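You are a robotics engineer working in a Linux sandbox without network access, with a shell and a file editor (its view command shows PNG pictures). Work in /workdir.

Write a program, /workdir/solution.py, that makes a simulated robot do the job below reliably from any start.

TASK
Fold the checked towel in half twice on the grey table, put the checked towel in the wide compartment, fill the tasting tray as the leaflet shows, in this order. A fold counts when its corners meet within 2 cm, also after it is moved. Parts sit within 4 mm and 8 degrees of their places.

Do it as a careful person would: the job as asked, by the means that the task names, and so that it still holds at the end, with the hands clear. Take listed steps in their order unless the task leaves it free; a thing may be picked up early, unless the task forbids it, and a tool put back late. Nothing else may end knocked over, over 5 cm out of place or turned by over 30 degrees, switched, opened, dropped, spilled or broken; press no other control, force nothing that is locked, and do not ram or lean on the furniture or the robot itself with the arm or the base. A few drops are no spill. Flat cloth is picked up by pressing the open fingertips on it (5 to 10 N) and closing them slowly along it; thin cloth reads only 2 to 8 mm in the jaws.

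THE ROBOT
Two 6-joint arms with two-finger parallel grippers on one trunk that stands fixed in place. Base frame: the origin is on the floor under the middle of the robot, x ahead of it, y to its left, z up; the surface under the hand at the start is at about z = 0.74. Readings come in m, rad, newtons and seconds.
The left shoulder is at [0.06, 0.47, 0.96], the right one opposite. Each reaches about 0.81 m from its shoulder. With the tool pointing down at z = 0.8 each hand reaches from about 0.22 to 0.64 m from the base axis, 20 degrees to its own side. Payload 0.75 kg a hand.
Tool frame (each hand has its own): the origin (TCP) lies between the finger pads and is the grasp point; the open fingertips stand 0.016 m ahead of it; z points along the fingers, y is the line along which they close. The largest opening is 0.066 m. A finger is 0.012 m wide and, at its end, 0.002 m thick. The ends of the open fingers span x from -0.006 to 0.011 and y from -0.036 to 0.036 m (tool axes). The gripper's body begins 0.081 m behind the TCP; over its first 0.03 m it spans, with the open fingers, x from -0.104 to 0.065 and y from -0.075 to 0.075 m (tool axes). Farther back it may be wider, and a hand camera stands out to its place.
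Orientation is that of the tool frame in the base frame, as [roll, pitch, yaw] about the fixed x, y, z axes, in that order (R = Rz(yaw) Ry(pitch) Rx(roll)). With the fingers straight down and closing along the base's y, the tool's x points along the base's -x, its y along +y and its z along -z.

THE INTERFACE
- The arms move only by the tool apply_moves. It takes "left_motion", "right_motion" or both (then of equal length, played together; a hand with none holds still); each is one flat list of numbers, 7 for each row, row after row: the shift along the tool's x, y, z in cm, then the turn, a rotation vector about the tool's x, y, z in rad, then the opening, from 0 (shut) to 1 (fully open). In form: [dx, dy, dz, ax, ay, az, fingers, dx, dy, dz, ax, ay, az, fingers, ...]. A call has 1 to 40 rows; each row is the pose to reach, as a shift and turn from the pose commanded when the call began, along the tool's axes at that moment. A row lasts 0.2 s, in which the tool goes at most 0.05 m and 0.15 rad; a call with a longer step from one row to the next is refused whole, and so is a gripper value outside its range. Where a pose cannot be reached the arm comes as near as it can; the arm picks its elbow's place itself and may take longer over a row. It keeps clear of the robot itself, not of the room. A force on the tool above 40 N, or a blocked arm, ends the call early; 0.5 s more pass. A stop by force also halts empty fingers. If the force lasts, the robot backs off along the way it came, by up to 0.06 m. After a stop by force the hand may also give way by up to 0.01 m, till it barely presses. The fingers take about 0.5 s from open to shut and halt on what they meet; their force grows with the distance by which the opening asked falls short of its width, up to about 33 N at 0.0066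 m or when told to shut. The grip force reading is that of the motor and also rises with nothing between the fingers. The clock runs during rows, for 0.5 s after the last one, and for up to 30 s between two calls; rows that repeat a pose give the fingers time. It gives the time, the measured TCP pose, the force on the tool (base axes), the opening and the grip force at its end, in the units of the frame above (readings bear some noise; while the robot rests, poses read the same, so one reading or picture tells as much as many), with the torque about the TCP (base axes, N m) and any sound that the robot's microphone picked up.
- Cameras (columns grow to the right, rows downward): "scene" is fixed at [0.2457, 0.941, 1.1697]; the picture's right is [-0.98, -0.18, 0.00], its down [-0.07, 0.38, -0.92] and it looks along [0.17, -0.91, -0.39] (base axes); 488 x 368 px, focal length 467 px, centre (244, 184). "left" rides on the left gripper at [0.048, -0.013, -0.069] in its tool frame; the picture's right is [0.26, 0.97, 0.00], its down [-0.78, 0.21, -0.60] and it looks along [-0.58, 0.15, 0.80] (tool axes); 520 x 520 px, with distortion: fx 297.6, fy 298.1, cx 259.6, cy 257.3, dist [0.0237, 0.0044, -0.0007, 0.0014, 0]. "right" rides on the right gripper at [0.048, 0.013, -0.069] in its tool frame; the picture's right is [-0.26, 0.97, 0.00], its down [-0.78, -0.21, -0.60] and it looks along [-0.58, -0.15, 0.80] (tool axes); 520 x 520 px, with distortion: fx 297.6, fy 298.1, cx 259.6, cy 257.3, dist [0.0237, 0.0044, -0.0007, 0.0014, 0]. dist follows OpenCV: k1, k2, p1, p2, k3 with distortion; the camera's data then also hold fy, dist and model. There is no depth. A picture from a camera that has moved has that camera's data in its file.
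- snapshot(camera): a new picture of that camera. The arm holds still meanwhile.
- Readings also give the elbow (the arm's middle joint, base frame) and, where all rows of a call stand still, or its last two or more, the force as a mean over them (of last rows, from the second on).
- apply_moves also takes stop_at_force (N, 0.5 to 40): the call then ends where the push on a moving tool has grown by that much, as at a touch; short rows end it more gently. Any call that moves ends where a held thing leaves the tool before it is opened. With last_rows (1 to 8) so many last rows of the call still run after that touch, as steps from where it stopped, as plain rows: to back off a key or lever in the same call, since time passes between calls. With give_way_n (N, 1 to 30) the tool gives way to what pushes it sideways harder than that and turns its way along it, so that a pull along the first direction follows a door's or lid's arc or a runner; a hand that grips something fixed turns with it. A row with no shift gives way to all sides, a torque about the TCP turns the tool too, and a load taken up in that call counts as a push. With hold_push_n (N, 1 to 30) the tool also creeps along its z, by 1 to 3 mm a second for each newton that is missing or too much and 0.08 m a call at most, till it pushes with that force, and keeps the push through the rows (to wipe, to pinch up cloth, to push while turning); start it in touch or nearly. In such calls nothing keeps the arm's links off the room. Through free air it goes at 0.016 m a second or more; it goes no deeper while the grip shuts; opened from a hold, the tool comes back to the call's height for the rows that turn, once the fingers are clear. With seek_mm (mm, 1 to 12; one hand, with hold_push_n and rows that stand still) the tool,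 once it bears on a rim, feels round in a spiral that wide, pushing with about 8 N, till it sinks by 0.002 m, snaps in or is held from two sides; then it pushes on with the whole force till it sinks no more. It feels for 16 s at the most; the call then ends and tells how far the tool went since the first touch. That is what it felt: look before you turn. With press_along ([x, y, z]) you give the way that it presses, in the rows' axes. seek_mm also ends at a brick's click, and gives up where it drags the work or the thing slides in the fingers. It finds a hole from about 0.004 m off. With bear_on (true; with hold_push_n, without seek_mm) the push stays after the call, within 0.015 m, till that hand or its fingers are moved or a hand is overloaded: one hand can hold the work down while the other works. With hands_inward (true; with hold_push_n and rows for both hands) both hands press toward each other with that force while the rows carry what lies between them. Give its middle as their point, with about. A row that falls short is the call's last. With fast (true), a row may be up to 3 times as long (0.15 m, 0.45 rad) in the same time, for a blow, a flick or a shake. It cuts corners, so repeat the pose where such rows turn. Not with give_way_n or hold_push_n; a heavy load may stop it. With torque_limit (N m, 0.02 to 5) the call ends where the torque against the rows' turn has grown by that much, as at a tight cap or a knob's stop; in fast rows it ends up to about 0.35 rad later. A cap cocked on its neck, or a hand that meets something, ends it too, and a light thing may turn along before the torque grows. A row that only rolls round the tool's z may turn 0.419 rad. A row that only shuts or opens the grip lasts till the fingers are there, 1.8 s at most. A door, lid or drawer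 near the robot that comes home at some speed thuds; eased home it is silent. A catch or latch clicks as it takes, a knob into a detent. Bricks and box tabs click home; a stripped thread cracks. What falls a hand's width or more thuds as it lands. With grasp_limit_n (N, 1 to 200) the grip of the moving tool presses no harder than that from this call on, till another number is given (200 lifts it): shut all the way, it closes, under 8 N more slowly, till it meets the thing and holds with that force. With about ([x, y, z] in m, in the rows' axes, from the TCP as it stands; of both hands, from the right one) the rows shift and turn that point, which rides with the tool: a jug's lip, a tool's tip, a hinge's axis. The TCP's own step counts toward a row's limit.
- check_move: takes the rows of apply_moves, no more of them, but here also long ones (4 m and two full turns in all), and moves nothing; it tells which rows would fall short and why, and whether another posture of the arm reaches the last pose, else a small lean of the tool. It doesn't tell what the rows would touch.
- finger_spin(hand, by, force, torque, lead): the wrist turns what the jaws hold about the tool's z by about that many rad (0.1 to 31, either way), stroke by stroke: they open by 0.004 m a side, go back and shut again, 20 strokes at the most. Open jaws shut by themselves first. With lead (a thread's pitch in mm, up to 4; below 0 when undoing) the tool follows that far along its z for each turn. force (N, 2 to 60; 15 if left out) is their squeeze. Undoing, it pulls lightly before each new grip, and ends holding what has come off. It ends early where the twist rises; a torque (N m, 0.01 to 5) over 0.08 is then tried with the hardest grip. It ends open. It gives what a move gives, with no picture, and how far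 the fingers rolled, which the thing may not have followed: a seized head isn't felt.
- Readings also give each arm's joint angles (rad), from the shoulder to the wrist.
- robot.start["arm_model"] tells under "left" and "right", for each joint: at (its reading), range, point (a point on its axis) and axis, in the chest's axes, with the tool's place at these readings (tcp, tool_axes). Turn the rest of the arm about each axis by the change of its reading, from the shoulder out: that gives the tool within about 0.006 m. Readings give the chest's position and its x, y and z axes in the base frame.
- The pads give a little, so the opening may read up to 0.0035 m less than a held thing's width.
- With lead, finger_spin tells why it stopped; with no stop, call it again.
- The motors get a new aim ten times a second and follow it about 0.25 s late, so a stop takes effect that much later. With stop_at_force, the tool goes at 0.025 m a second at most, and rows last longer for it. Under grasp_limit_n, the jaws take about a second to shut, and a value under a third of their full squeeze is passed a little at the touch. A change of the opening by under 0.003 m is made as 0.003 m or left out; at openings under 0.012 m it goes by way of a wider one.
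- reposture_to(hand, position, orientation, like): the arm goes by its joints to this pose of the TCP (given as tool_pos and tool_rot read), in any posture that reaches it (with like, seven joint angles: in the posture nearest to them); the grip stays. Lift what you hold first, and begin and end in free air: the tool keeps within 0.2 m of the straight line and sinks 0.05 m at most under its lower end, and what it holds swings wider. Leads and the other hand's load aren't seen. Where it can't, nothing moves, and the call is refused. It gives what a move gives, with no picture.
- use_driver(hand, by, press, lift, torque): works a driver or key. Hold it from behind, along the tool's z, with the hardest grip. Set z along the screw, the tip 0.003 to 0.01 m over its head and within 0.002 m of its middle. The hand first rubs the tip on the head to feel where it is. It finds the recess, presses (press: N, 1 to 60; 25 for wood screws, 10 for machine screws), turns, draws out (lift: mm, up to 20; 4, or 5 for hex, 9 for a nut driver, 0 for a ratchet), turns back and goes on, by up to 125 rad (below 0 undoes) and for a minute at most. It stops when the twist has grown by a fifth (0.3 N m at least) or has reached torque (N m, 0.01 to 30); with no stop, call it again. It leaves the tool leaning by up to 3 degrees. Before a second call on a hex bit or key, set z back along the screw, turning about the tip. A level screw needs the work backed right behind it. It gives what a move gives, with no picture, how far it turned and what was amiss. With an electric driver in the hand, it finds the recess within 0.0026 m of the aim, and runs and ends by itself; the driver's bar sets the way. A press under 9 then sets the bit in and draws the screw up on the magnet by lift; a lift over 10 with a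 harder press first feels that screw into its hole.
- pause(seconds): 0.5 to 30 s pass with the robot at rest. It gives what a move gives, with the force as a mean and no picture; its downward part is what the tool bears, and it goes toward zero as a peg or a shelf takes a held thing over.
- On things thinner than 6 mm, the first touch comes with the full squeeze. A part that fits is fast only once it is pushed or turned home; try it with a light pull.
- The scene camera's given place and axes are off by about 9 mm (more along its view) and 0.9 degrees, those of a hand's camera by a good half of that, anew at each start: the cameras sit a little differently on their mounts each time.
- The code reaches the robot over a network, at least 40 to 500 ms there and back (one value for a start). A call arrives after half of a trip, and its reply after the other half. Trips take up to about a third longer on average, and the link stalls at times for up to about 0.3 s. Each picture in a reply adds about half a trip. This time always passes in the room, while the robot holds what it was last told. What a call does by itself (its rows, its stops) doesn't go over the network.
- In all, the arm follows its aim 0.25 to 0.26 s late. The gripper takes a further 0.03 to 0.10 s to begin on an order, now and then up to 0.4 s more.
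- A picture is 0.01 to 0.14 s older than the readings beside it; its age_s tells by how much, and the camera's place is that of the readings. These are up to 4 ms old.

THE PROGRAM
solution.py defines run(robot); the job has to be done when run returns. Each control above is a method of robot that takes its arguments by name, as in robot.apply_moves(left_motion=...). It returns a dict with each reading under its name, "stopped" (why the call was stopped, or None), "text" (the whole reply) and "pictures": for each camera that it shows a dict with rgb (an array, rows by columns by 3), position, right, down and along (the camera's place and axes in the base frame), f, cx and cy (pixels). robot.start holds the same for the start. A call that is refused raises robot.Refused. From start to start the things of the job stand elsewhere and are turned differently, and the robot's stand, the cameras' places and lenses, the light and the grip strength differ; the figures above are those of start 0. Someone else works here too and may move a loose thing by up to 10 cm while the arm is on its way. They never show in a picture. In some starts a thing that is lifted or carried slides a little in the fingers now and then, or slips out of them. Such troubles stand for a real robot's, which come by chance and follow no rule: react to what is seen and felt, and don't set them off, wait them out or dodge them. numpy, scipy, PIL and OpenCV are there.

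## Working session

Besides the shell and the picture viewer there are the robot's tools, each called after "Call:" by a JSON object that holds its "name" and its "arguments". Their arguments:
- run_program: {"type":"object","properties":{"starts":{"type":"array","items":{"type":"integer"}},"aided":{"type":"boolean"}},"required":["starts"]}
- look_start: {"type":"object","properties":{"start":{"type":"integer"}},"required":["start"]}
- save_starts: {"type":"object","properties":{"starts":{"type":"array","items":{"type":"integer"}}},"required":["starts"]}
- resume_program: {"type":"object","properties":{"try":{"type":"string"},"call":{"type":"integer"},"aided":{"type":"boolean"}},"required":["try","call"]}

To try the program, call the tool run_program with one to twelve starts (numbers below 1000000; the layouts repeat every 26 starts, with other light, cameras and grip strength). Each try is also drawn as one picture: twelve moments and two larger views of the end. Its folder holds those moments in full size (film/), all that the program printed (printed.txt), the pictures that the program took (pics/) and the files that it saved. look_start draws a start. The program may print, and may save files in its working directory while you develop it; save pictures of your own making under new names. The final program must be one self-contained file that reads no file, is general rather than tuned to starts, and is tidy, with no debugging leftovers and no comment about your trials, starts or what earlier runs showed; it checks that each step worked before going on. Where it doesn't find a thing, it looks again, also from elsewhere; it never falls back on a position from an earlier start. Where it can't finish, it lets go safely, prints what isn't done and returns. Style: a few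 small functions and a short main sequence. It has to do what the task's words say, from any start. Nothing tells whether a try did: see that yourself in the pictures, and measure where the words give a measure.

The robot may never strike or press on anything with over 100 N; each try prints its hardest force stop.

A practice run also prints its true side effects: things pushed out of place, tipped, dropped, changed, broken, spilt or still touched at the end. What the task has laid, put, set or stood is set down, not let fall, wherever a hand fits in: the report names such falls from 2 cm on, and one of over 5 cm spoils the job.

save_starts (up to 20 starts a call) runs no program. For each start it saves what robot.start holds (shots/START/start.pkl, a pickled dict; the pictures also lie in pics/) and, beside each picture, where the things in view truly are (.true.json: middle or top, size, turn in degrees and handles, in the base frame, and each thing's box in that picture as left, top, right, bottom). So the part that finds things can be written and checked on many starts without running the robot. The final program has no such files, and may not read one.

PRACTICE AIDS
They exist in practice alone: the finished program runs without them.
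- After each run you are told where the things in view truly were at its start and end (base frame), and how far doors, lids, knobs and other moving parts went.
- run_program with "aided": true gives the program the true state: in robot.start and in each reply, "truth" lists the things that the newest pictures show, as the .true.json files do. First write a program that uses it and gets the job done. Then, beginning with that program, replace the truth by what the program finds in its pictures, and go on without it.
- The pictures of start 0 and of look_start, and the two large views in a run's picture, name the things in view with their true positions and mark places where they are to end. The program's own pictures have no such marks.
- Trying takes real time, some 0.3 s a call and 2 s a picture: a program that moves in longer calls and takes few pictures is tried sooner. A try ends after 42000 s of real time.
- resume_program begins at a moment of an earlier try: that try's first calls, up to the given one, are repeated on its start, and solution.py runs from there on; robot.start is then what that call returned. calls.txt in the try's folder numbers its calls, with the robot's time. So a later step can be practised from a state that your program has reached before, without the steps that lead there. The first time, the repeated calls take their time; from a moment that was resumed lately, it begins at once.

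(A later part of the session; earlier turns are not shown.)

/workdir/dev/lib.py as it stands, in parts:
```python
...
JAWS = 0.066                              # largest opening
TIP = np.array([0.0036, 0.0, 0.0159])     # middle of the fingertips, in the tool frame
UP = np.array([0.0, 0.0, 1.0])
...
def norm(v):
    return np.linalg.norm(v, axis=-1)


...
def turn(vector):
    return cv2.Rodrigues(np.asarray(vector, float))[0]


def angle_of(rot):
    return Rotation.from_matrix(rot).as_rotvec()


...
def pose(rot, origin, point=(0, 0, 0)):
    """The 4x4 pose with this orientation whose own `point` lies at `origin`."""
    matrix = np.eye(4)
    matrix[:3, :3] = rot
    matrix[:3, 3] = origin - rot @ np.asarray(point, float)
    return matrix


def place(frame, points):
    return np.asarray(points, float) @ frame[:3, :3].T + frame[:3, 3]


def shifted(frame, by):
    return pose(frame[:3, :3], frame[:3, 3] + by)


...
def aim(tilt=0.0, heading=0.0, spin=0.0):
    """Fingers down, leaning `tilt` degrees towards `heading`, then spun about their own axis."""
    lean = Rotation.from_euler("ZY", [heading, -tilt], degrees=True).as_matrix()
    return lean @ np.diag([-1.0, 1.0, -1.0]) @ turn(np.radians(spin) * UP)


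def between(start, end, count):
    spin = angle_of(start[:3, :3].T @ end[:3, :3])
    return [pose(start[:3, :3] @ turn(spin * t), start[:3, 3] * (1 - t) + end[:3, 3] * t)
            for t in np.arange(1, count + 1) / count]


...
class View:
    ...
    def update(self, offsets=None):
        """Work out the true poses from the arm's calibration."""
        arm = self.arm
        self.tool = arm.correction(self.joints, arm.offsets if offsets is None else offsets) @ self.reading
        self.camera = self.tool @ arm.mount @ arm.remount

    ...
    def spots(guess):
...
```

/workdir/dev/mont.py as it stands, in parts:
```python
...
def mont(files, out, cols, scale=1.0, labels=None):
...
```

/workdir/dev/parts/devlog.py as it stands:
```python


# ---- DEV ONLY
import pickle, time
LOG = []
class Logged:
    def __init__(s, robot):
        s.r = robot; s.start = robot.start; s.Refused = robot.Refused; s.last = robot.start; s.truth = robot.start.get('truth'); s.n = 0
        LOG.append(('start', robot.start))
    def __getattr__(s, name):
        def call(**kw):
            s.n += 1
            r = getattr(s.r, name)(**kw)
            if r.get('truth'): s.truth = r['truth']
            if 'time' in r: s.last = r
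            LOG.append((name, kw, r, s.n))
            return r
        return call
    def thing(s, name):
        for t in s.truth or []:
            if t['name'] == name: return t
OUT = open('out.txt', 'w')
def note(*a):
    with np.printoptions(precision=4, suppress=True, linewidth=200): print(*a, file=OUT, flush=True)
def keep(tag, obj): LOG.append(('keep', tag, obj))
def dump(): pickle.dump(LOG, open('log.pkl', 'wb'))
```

View /workdir/dev/m.png

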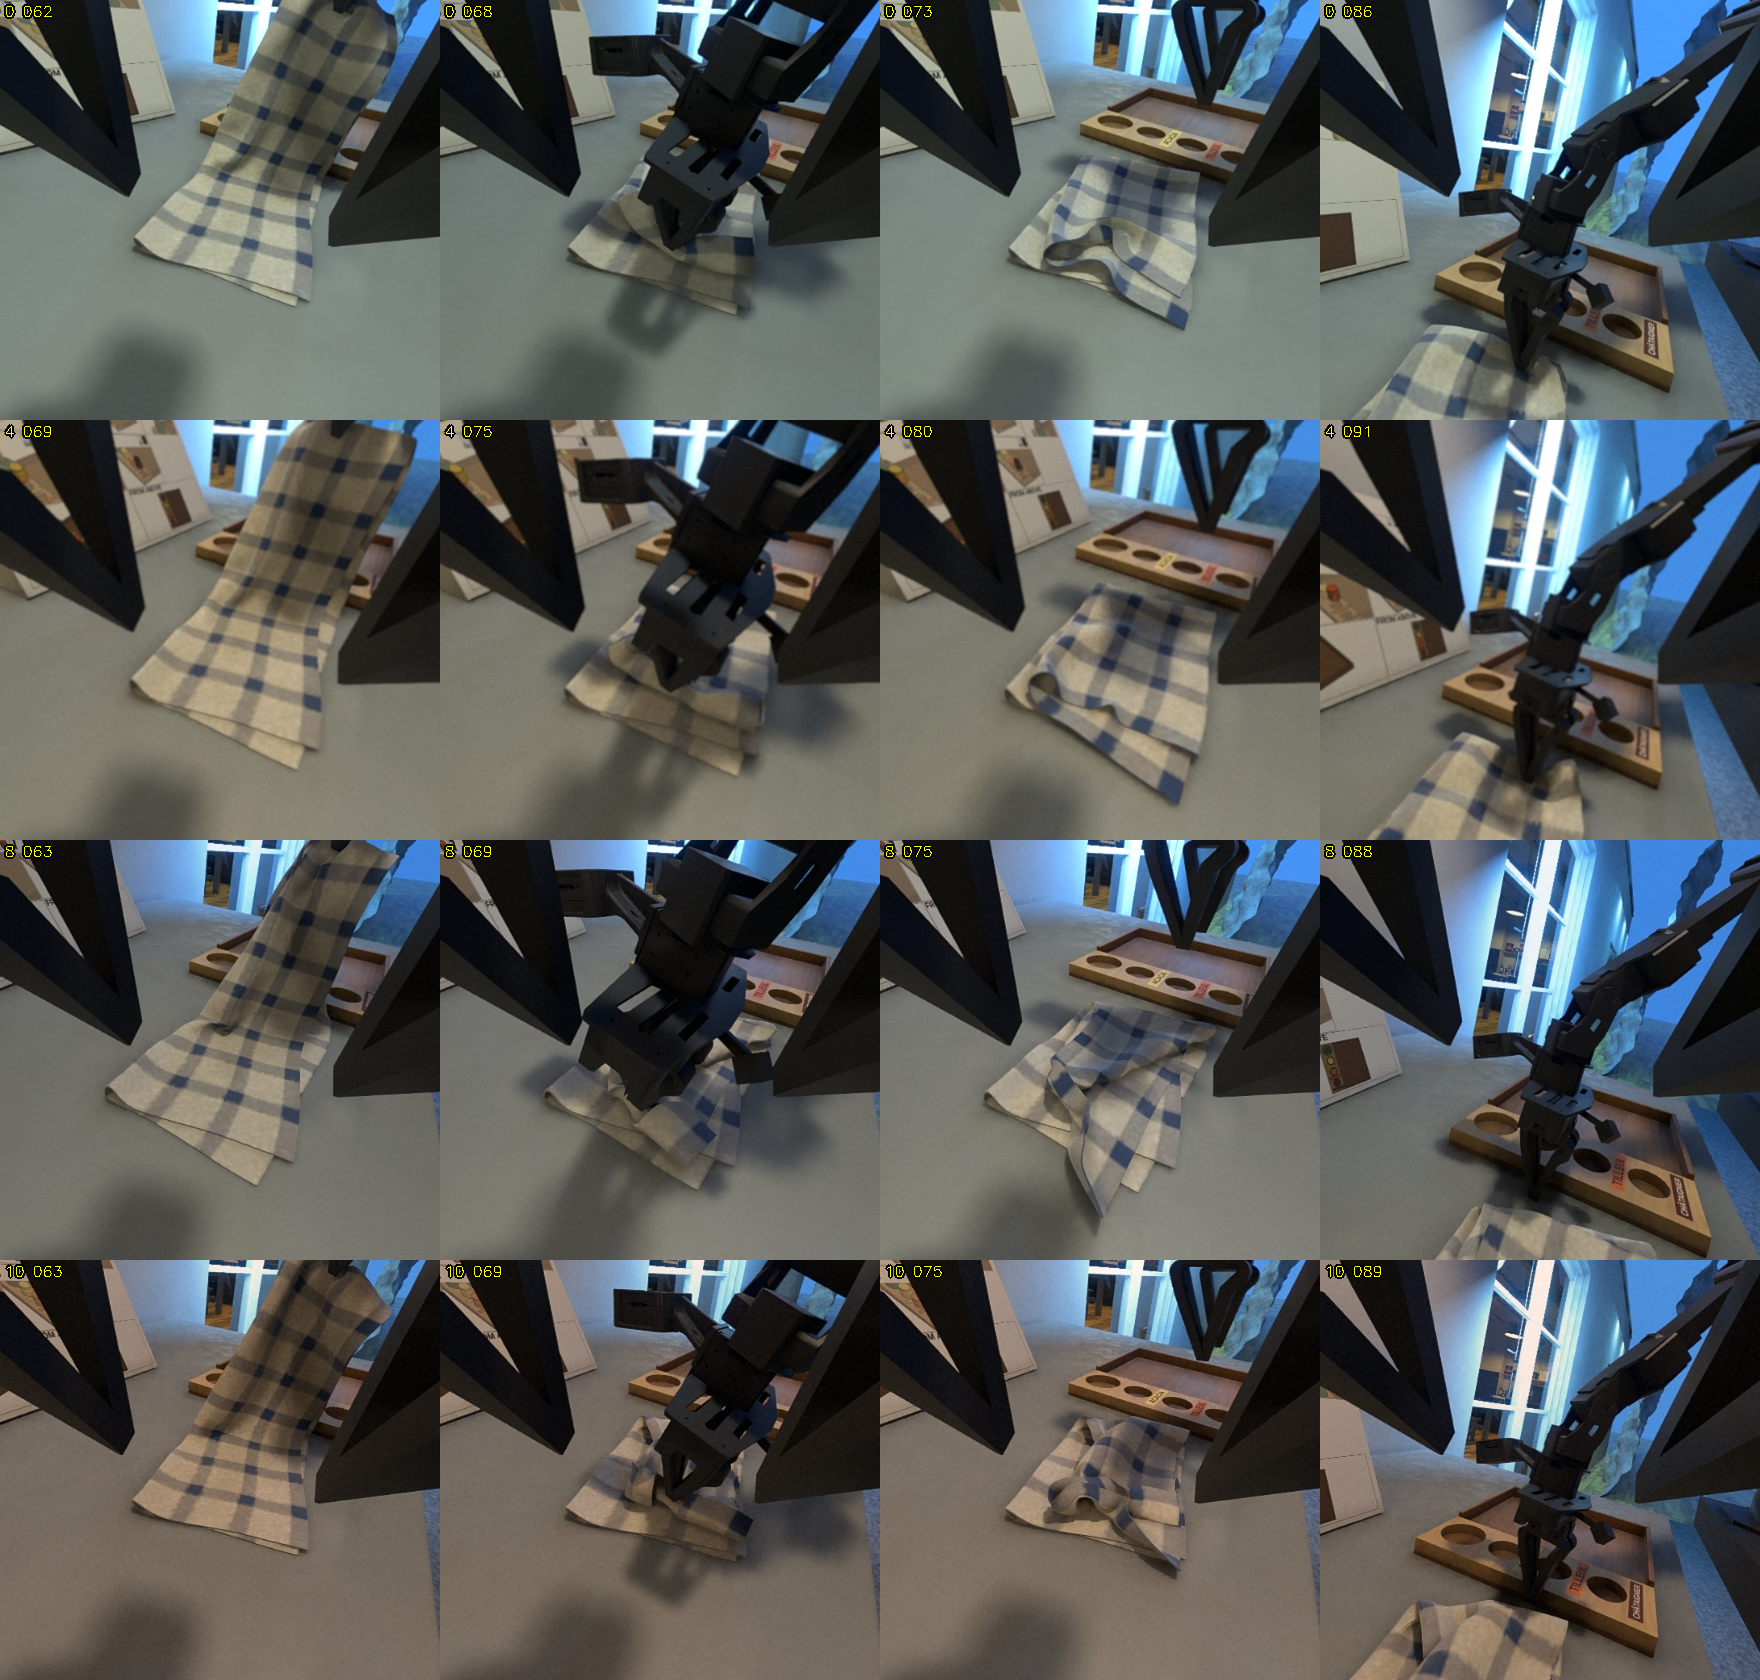

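```bash
mkdir -p /workdir/dev/sim; cd /workdir/dev/sim; cat > cloth.py <<'EOF'
"""My own rough model of a towel and two grippers, to screen hand paths (dev only)."""
import sys; sys.path.insert(0,'/workdir/dev')
import mujoco, numpy as np, cv2, time
from lib import pose, aim, turn, place, between, shifted, TIP, JAWS, UP, norm, angle_of, flat
from scipy.spatial.transform import Rotation
def hand(n):
    f=''
    for s,nm in((1,'a'),(-1,'b')):
        f+=f'''<body name="{n}{nm}" gravcomp="1"><joint name="{n}{nm}" type="slide" axis="0 {s} 0" range="0 .034" damping="20" armature=".2"/>
        <geom type="box" size=".006 .001 .018" pos=".0036 {s*.001} -.0021" class="f"/>
        <geom type="box" size=".005 .001 .018" pos=".0036 {s*.0075} -.004" euler="{s*17} 0 0" class="f"/></body>'''
    return f'''<body name="{n}m" mocap="true" pos="0.3 {.3 if n=='L' else -.3} .5" quat="0 0 1 0"/>
    <body name="{n}" pos="0.3 {.3 if n=='L' else -.3} .5" quat="0 0 1 0" gravcomp="1"><freejoint/><inertial pos="0 0 0" mass="1" diaginertia=".01 .01 .01"/>{f}</body>'''
def build(nx=13,ny=17,young=3e4,mu=.5,mut=.6,muf=1.5,dt=.002,mass=.03,thick=.002,extra=''):
    return mujoco.MjModel.from_xml_string(f'''<mujoco><option timestep="{dt}" solver="CG" tolerance="1e-6" iterations="60" integrator="implicitfast" jacobian="sparse" viscosity="0.0005" {extra}/>
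    <size memory="50M"/><default><default class="f"><geom friction="{muf}" priority="2" solref=".004 1" solimp=".95 .99 .001" contype="2" conaffinity="1" mass=".05"/></default></default>
    <worldbody><geom type="plane" size="2 2 .1" friction="{mut}" priority="1" solref=".004 1" solimp=".95 .99 .001"/>{hand('L')}{hand('R')}
    <flexcomp name="c" type="grid" count="{nx} {ny} 1" spacing="{.3/(nx-1)} {.4/(ny-1)} .01" pos=".4 0 .0011" dim="2" radius=".001" mass="{mass}">
    <edge equality="true" solref=".004 1" solimp=".95 .99 .001"/><elasticity young="{young}" poisson="0" thickness="{thick}" elastic2d="bend" damping="0"/>
    <contact selfcollide="auto" internal="false" friction="{mu}" solref=".004 1" solimp=".95 .99 .001"/></flexcomp></worldbody>
    <equality><joint joint1="La" joint2="Lb" solref=".004 1"/><joint joint1="Ra" joint2="Rb" solref=".004 1"/></equality>
    <actuator><position joint="La" kp="10000" forcerange="-66 66"/><position joint="Ra" kp="10000" forcerange="-66 66"/></actuator></mujoco>''')
class Sim:
    def __init__(s,seed=0,**kw):
        s.m=build(**kw); s.d=mujoco.MjData(s.m); s.nx,s.ny=kw.get('nx',13),kw.get('ny',17); s.rng=np.random.default_rng(seed)
        s.goal={n:pose(aim(),np.array([.3,y,.5])) for n,y in(('L',.3),('R',-.3))}; s.open={'L':1.,'R':1.}
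        s.tri=s.m.flex_elem.reshape(-1,3); s.q0=s.m.jnt_qposadr[s.m.body_jntadr[s.m.flex_vertbodyid[0]]]
        s.m.dof_damping[s.m.body_dofadr[s.m.flex_vertbodyid[0]]:]=2e-4
        s.bid={n:s.m.body(n).id for n in'LR'}; s.frames=[]; s.push={'L':0,'R':0}
        mujoco.mj_forward(s.m,s.d); s.rest=s.V.copy()
    @property
    def V(s): return s.d.flexvert_xpos.reshape(s.nx,s.ny,3)
    def setV(s,V): s.d.qpos[s.q0:]=(V-s.rest).ravel(); s.d.qvel[:]=0; mujoco.mj_forward(s.m,s.d)
    def corners(s): V=s.V; return np.array([V[0,0],V[-1,0],V[-1,-1],V[0,-1]])
    def gaps(s): c=s.corners(); return [int(1000*norm(c[i]-c[j])) for i,j in((0,1),(2,3),(0,3),(1,2),(0,2),(1,3))]
    def width(s,n): return 2*s.d.joint(n+'a').qpos[0]
    def tool(s,n): b=s.d.body(n); return pose(b.xmat.reshape(3,3).copy(),b.xpos.copy())
    def put(s,n,T,o):
        a=s.m.jnt_qposadr[s.m.body_jntadr[s.bid[n]]]; q=Rotation.from_matrix(T[:3,:3]).as_quat()
        s.d.qpos[a:a+7]=np.r_[T[:3,3],q[3],q[:3]]; s.d.qpos[a+7:a+9]=o*JAWS/2; s.goal[n]=T; s.open[n]=o; mujoco.mj_forward(s.m,s.d)
    def run(s,goals={},opens={},t=.5,push=None):
        """Springy hands follow straight lines; push = vertical force in place of the vertical spring."""
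        k=max(1,int(t/.01)); paths={n:between(s.goal[n],goals.get(n,s.goal[n]),k) for n in'LR'}; sub=int(round(.01/s.m.opt.timestep))
        o0=dict(s.open)
        for i in range(k):
            for j,n in enumerate('LR'):
                s.open[n]=o0[n]+(opens.get(n,o0[n])-o0[n])*(i+1)/k; s.d.ctrl[j]=s.open[n]*JAWS/2-(.003 if s.open[n]<1e-6 else 0)
                T=s.tool(n); G=paths[n][i]; a=s.m.body_dofadr[s.bid[n]]; v=s.d.qvel[a:a+6]
                F=2000*(G[:3,3]-T[:3,3])
                if push and n in push: F[2]=-push[n]
                s.m.dof_damping[a:a+3]=100; s.m.dof_damping[a+3:a+6]=1.0
                s.d.xfrc_applied[s.bid[n]]=np.r_[F,20*angle_of(G[:3,:3]@T[:3,:3].T)]
            mujoco.mj_step(s.m,s.d,sub)
        s.goal.update(goals)
    def save(s): return s.d.qpos.copy(),dict(s.goal),dict(s.open)
    def load(s,st): s.d.qpos[:]=st[0]; s.d.qvel[:]=0; s.goal,s.open=dict(st[1]),dict(st[2]); mujoco.mj_forward(s.m,s.d)
    def draw(s,tag='',az=-60,el=30,ctr=None,span=.42,size=380):
        V=s.V.reshape(-1,3); ctr=(V.max(0)+V.min(0))/2 if ctr is None else np.array(ctr)
        a,e=np.radians([az,el]); f=-np.array([np.cos(e)*np.cos(a),np.cos(e)*np.sin(a),np.sin(e)]); r=np.cross(f,UP); r/=norm(r); u=np.cross(r,f)
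        im=np.full((size,size,3),150,np.uint8); items=[]
        P=lambda X:np.stack([size/2+(X-ctr)@r/span*size,size/2-(X-ctr)@u/span*size],-1)
        sub=np.array([[[1,0,0],[.5,.5,0],[.5,0,.5]],[[0,1,0],[.5,.5,0],[0,.5,.5]],[[0,0,1],[0,.5,.5],[.5,0,.5]],[[.5,.5,0],[0,.5,.5],[.5,0,.5]]])
        sub=np.einsum('aij,bjk->abik',sub,sub).reshape(-1,3,3)
        R0=s.rest.reshape(-1,3)
        zb=np.full((size,size),9.); 
        for t in s.tri:
            n=np.cross(V[t[1]]-V[t[0]],V[t[2]]-V[t[0]]); n/=norm(n); c=R0[t].mean(0)-R0[0]
            q=(c[0]>.15)+2*(c[1]>.2); col=np.array([(90,90,250),(90,220,90),(250,150,90),(90,220,240)][q])*(1-.15*((int(c[0]/.025)+int(c[1]/.025))%2))*(.45+.55*abs(n@[.3,-.3,.9]))
            p=P(V[t]); d=(V[t]-ctr)@f; lo=np.clip(p.min(0).astype(int),0,size-1); hi=np.clip(p.max(0).astype(int)+2,0,size)
            if (hi<=lo).any(): continue
            X,Y=np.meshgrid(np.arange(lo[0],hi[0]),np.arange(lo[1],hi[1])); M=np.c_[p,np.ones(3)].T
            if abs(np.linalg.det(M))<1e-3: continue
            w=np.stack([X,Y,np.ones_like(X)],-1)@np.linalg.inv(M).T; z=w@d; ok=(w>-1e-3).all(-1)&(z<zb[Y,X]); zb[Y[ok],X[ok]]=z[ok]; im[Y[ok],X[ok]]=col
        G=s.V; rim=np.r_[G[0],G[:,-1],G[-1,::-1],G[::-1,0]]; rim=np.vstack([a+(b-a)*np.linspace(0,1,30)[:,None] for a,b in zip(rim,rim[1:])])
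        for p,d in zip(P(rim).astype(int),(rim-ctr)@f):
            if 0<=p[0]<size and 0<=p[1]<size and d<zb[p[1],p[0]]+.003: im[p[1],p[0]]=0
        for n in'LR':
            for sg in(1,-1):
                p=P(place(s.tool(n),np.array([[-.0024,0,.0159],[.0096,0,.0159],[.0096,0,-.02],[-.0024,0,-.02]])+[0,sg*s.width(n)/2,0])); cv2.polylines(im,[p.astype(np.int32)],True,(20,20,20),1)
        cv2.putText(im,tag,(4,14),0,.45,(255,255,255),1); s.frames.append(im); return im
def sheet(frames,cols,out='/workdir/dev/m.png'):
    from mont import mont; mont(frames,out,cols)
def xyz(c,z): return np.array([c.real,c.imag,z])
def top_pinch(s,spots,heads,opening=.8,force=7,t=2.5):
    G={n:pose(aim(0,heads[n]),xyz(spots[n],.002),TIP) for n in spots}
    for n in G: s.put(n,shifted(G[n],.004*UP),opening)
    s.run(G,t=.2); s.run(t=.3,push={n:force for n in G}); s.run(opens={n:0 for n in G},t=t,push={n:force for n in G}); s.run(t=.3,push={n:force for n in G})
    return G
def carry(s,G,mid,ways,v=.08):
    for xy,z,*r in ways:
        rot=turn(np.radians([r[1] if len(r)>1 else 0,0,0]))@turn(np.radians(r[0] if r else 0)*UP)
        F=pose(rot,xyz(xy,z),xyz(mid,0)); g={n:F@T for n,T in G.items()}
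        s.run(g,t=max(.2,max(norm(g[n][:3,3]-s.goal[n][:3,3]) for n in g)/v))
def letgo(s,ns,o=.35): s.run(opens={n:o for n in ns},t=.5); s.run({n:shifted(s.goal[n],.05*UP) for n in ns},t=.6); s.run(t=.4)
EOF
cat > t1.py <<'EOF'
from cloth import *
young=float(sys.argv[1]); s=Sim(young=young); t0=time.time()
V=s.V.copy(); V[...,2]+=s.rng.uniform(0,.0008,V.shape[:2]); s.setV(V); s.run(t=.2)
G=top_pinch(s,{'L':.4+.172j,'R':.4-.172j},{'L':-90,'R':90}); print('w',s.width('L'),s.width('R'),time.time()-t0); s.draw('pinch',az=-80,el=15,span=.15,ctr=(.4,-.17,.02))
carry(s,G,.4,[(.4,.05),(.47,.165)]); s.draw('hang')
carry(s,G,.4,[(.45,.135),(.385,.07),(.307,.01)]); s.draw('laid'); letgo(s,'LR'); s.draw('end')
print(young,s.gaps(),(s.corners()*1000).astype(int).tolist(),s.V[...,2].max(),time.time()-t0,s.d.time)
sheet(s.frames,4,f'/tmp/s{young:.0f}.png'); np.save(f'/tmp/strip{young:.0f}.npy',s.V)
EOF
export OMP_NUM_THREADS=1; (timeout 500 python3 t1.py 1000 &  timeout 500 python3 t1.py 10000; wait)
```

```text
w -0.0018756538591923409 -0.0018728495708168092 4.258418083190918
10000.0 [299, 299, 399, 398, 499, 498] [[249, -201, 0], [548, -197, 1], [546, 200, 0], [246, 198, 0]] 0.007645819537336441 12.989293813705444 10.120000000000049
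w -0.0018724547131991009 -0.0018729101086258704 5.127649545669556
1000.0 [299, 299, 399, 399, 499, 499] [[248, -200, 0], [548, -199, 0], [546, 200, 0], [246, 198, 0]] 0.004194882326937511 14.680038928985596 10.120000000000049
```

```bash
cd /workdir; ls; ls dev dev/parts dev/sim runs
```

```text
__pycache__
dev
pics
runs
shots
solution.py
start0
dev:
ba_finger.pkl
ba_finger.py
ba_tray.pkl
ba_tray.py
build.sh
cal1.py
cal2.py
cal3.py
cal4.py
cal5.py
dry7.py
dry9.py
edge0.py
fake.py
fr.py
fr2.py
g1.py
geo.py
kin0.py
lib.py
m.png
mkid.py
mkstate.py
mont.py
parts
reach7.py
replay.py
show.py
sim
truth.py
vis0.py

dev/parts:
base0.py
cloth0.py
cloth1.py
devlog.py
exp1.py
exp2.py
exp3.py
exp4.py
exp5.py
exp6.py
exp7.py
exp8.py
exp9.py
ids.py
p1_arm.py
p1b_play.py
p2_view.py
p3_towel.py
p4_survey.py
state.py

dev/sim:
cloth.py
t1.py

runs:
003_start0
004_start0
004_start1
004_start2
004_start4
005_start0
005_start24
005_start26
005_start33
005_start7
005_start8
006_start0
006_start3
006_start5
006_start6
007_start0
007_start1
007_start10
007_start11
007_start2
007_start3
007_start4
007_start5
007_start6
007_start7
007_start8
007_start9
008_start0
008_start1
008_start2
008_start3
008_start4
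008_start5
008_start6
008_start7
009_start0
009_start1
009_start10
009_start2
009_start3
009_start4
009_start7
009_start8
010_start0
010_start1
010_start10
010_start2
010_start3
010_start4
010_start7
010_start8
011_start0
012_start0
012_start1
012_start10
012_start2
012_start3
012_start4
012_start5
012_start6
012_start7
012_start8
```

```bash
cd /workdir/dev; cat build.sh; cat parts/p1_arm.py parts/p1b_play.py
```

```text
#!/bin/bash
# usage: build.sh exp.py  -> dev build ; parts p*.py in order
cd /workdir/dev/parts; cat $(ls p[0-9]*.py | LC_ALL=C sort) devlog.py ids.py "$@" > /workdir/solution.py; python3 -m py_compile /workdir/solution.py
cat $(ls p[0-9]*.py | LC_ALL=C sort) > /workdir/dev/lib.py
import cv2
import numpy as np
from scipy import ndimage
from scipy.spatial.transform import Rotation

TABLE = 0.740
JAWS = 0.066                              # largest opening
TIP = np.array([0.0036, 0.0, 0.0159])     # middle of the fingertips, in the tool frame
UP = np.array([0.0, 0.0, 1.0])
JOINTS = [0, 1, 3, 4, 5, 6]               # the readings that belong to real joints
SLACK = np.radians([0.05, 0.48, 0.3, 0.0, 0.12, 0.05])    # how far friction holds each joint behind its command
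SAG = np.radians([0, 0.34, 0, 0, 0.05, 0])                  # how far its weight takes it off besides


class Failed(Exception):
    """A step did not work out."""


# ---------------------------------------------------------------- geometry

def norm(v):
    return np.linalg.norm(v, axis=-1)


def unit(v):
    return v / np.maximum(norm(v), 1e-12)[..., None]


def turn(vector):
    return cv2.Rodrigues(np.asarray(vector, float))[0]


def angle_of(rot):
    return Rotation.from_matrix(rot).as_rotvec()


def at(xy, z):
    return np.array([xy[0], xy[1], z])


def pose(rot, origin, point=(0, 0, 0)):
    """The 4x4 pose with this orientation whose own `point` lies at `origin`."""
    matrix = np.eye(4)
    matrix[:3, :3] = rot
    matrix[:3, 3] = origin - rot @ np.asarray(point, float)
    return matrix


def place(frame, points):
    return np.asarray(points, float) @ frame[:3, :3].T + frame[:3, 3]


def shifted(frame, by):
    return pose(frame[:3, :3], frame[:3, 3] + by)


def nudge(six):
    return pose(turn(six[:3]), six[3:])


def aim(tilt=0.0, heading=0.0, spin=0.0):
    """Fingers down, leaning `tilt` degrees towards `heading`, then spun about their own axis."""
    lean = Rotation.from_euler("ZY", [heading, -tilt], degrees=True).as_matrix()
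    return lean @ np.diag([-1.0, 1.0, -1.0]) @ turn(np.radians(spin) * UP)


def between(start, end, count):
    spin = angle_of(start[:3, :3].T @ end[:3, :3])
    return [pose(start[:3, :3] @ turn(spin * t), start[:3, 3] * (1 - t) + end[:3, 3] * t)
            for t in np.arange(1, count + 1) / count]


def distance(one, other):
    """How far two poses are apart, with a turn counted at the end of a 10 cm lever."""
    return max(norm(one[:3, 3] - other[:3, 3]), 0.1 * norm(angle_of(one[:3, :3].T @ other[:3, :3])))


def flat(points):
    """x and y as complex numbers."""
    return points[..., 0] + 1j * points[..., 1]


def best_fit(residuals, count, rounds):
    """Robust least squares, with residuals in units of their noise and the numbers in units of their spread."""
    numbers = np.zeros(count)
    for k in range(rounds):
        now = residuals(numbers)
        slopes = np.array([residuals(numbers + step) - now for step in 1e-4 * np.eye(count)]).T * 1e4
        weights = 1 / (1 + (now / max(2.0, 30 * 0.4 ** k)) ** 2)
        numbers -= np.linalg.solve(slopes.T @ (slopes * weights[:, None]) + np.eye(count),
                                   slopes.T @ (now * weights) + numbers)
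    return numbers, residuals(numbers)


def rows_needed(start, end, step):
    spin = norm(angle_of(start[:3, :3].T @ end[:3, :3]))
    return int(max(norm(end[:3, 3] - start[:3, 3]) / step, spin / min(0.12, 6 * step))) + 1


# ---------------------------------------------------------------- arms

class Arm:
    """One arm. Poses given to it and taken from it are true ones, corrected by its calibration."""

    def __init__(self, robot, name):
        self.robot, self.name = robot, name
        self.side = 1 if name == "left" else -1
        model, chest = robot.start["arm_model"][name], np.array(robot.start["chest position"])
        self.zero, self.limits = np.array(model["at"])[JOINTS], np.array(model["range"])[JOINTS]
        self.points = np.array(model["point"])[JOINTS] + chest
        self.axes = unit(np.array(model["axis"])[JOINTS])
        self.home = pose(turn(angle_of(np.array(model["tool_axes"]).T)), model["tcp"] + chest)
        self.offsets = np.zeros(6)        # true minus read joint angles
        self.read(robot.start)
        self.mount = np.linalg.inv(self.reading) @ camera_pose(robot.start["pictures"][name])
        self.remount = np.eye(4)          # true camera in the frame of the stated one
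        self.opening = 1.0
        self.heading = np.zeros(6)        # the way each joint last went
        self.sync()

    def read(self, reply):
        get = lambda what: reply[f"{self.name}_{what}"]
        self.reading = pose(Rotation.from_euler("xyz", get("tool_rot")).as_matrix(), np.array(get("tool_pos")))
        self.joints = self.solve(self.reading, np.array(get("joint angles"))[JOINTS])
        self.width, self.squeeze = get("grip_width"), get("gripper_force")
        self.force = np.array(get("contact_force"))

    def sync(self):
        """Take the place where the arm stands as the one that is commanded."""
        self.command, self.goal = self.joints.copy(), self.tool

    def forward(self, joints):
        """Tool pose and Jacobian at these joint angles."""
        frame, axes, points = np.eye(4), [], []
        for axis, point, change in zip(self.axes, self.points, joints - self.zero):
            axes.append(frame[:3, :3] @ axis)
            points.append(place(frame, point))
            frame = frame @ pose(turn(axis * change), point, point)
        frame = frame @ self.home
        return frame, np.vstack([np.cross(axes, frame[:3, 3] - points).T, np.transpose(axes)])

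    def solve(self, goal, joints):
        """Joint angles nearest to `joints` that give the pose, or come closest to it."""
        for _ in range(25):
            frame, jacobian = self.forward(joints)
            error = np.r_[goal[:3, 3] - frame[:3, 3], angle_of(goal[:3, :3] @ frame[:3, :3].T)]
            if norm(error) < 2e-5:
                break
            step = np.linalg.solve(jacobian.T @ jacobian + 1e-5 * np.eye(6), jacobian.T @ error)
            joints = joints + step * min(1.0, 0.4 / max(abs(step).max(), 1e-9))
        return joints

    def reaches(self, goal, margin=0.03):
        """Whether the pose lies within reach, with room left at the joints' ends."""
        wrist = place(goal, [0, 0, -0.2]) - self.points[1]
        if norm(wrist) > 0.601:
            return False
        waist = np.arctan2(wrist[1], wrist[0]) * self.axes[0, 2]
        joints = self.solve(goal, np.array([waist, 0.5, 1.2, 0.0, 1.2, 0.0]))
        if norm(self.forward(joints)[0][:3, 3] - goal[:3, 3]) > 1e-3:
            return False
        joints = joints - self.offsets
        return bool(np.all((joints > self.limits[:, 0] + margin) & (joints < self.limits[:, 1] - margin)))

    def nearest(self, goal):
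        """The pose, drawn in towards the shoulder as far as it takes to reach it."""
        inward = unit(at(self.points[1] - goal[:3, 3], 0))
        for by in np.arange(0, 0.3, 0.01):
            if self.reaches(shifted(goal, by * inward)):
                return shifted(goal, by * inward)
        raise Failed(f"the {self.name} arm cannot reach a pose")

    def correction(self, joints, offsets):
        """What turns a pose read at these joint angles into the true one."""
        return self.forward(joints + offsets)[0] @ np.linalg.inv(self.forward(joints)[0])

    @property
    def tool(self):
        return self.forward(self.joints + self.offsets)[0]

    @property
    def tip(self):
        return place(self.tool, TIP)

    def line(self, *goals, step=0.04):
        """Poses from the last goal along straight lines through these."""
        path = [self.goal]
        for goal in goals:
            path += between(path[-1], goal, rows_needed(path[-1], goal, step))
        return path[1:]

    def commands(self, path):
        """Joint commands for a path: each joint is led by as much as friction holds it back."""
        joints, out = self.joints + self.offsets, []
        for goal in path:
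            wanted = self.solve(goal, joints)
            if distance(self.forward(wanted)[0], goal) > 0.002:
                raise Failed(f"the {self.name} arm cannot reach a pose")
            moving = abs(wanted - joints) > 0.0012
            self.heading = np.where(moving, np.sign(wanted - joints), self.heading)
            out.append(wanted - self.offsets - SAG + SLACK * self.heading)
            joints = wanted
        return np.clip(out, self.limits[:, 0] + 0.002, self.limits[:, 1] - 0.002)

    def rows(self, commands, openings):
        back = np.linalg.inv(self.forward(self.command)[0])
        return as_rows([back @ self.forward(joints)[0] for joints in commands], openings)

    def look(self):
        return View(self.robot.snapshot(camera=self.name)["pictures"][self.name], self)


def as_rows(frames, openings):
    return [round(float(v), 5) for frame, opening in zip(frames, np.clip(openings, 0, 1))
            for v in (*100 * frame[:3, 3], *angle_of(frame[:3, :3]), opening)]


def play(paths, openings=None, free=True, **options):
    """Move one or both arms along their paths; `openings` gives an arm's opening at the end, or for each row.

    `free` tells that the arms end in free air, where what they lag can be put down to friction alone.
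    """
    count = max(len(path) for path in paths.values())
    plans = {}
    for arm, path in paths.items():
        wanted = (openings or {}).get(arm, arm.opening)
        grips = np.linspace(arm.opening, wanted, count + 1)[1:] if np.isscalar(wanted) else np.array(wanted)
        path = path + path[-1:] * (count - len(path))
        plans[arm] = path, arm.commands(path), np.clip(grips, 0, 1)
    for first in range(0, count, 40):
        part = slice(first, first + 40)
        rows = {f"{arm.name}_motion": arm.rows(commands[part], grips[part])
                for arm, (_, commands, grips) in plans.items()}
        reply = arm.robot.apply_moves(**rows, **options)
        for arm, (path, commands, grips) in plans.items():
            arm.read(reply)
            arm.goal, arm.command, arm.opening = path[part][-1], commands[part][-1], float(grips[part][-1])
        if reply["stopped"]:
            for arm in plans:
                arm.sync()
            return reply
    for arm in plans if free else ():
        arm.command = arm.joints - SAG + SLACK * arm.heading
    return reply


def move(goals, openings=None, step=0.04, within=None, **options):
    """Take the arms to their poses together along straight lines, and correct until they are `within` so much."""
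    count = max(rows_needed(arm.goal, goal, step) for arm, goal in goals.items())
    reply = play({arm: between(arm.goal, goal, count) + [goal] for arm, goal in goals.items()}, openings, **options)
    for _ in range(4 if within else 0):
        astray = {arm: [goal] * 2 for arm, goal in goals.items() if distance(arm.tool, goal) > within}
        if reply["stopped"] or not astray:
            break
        reply = play(astray)
    return reply


def rub(openings, paths=None, **options):
    """Rows for arms that bear on something: an opening for each row, and poses that keep the present push."""
    rows = {}
    for arm, grips in openings.items():
        path = (paths or {}).get(arm, [arm.goal])
        frames = [np.linalg.inv(arm.goal) @ path[min(k, len(path) - 1)] for k in range(len(grips))]
        rows[f"{arm.name}_motion"] = as_rows(frames, grips)
        arm.command = arm.solve(arm.forward(arm.command)[0] @ frames[-1], arm.command)
        arm.goal, arm.opening = arm.goal @ frames[-1], float(np.clip(grips[-1], 0, 1))
    reply = arm.robot.apply_moves(**rows, **options)
    for arm in openings:
        arm.read(reply)
        if reply["stopped"]:
            arm.sync()
    return reply
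```

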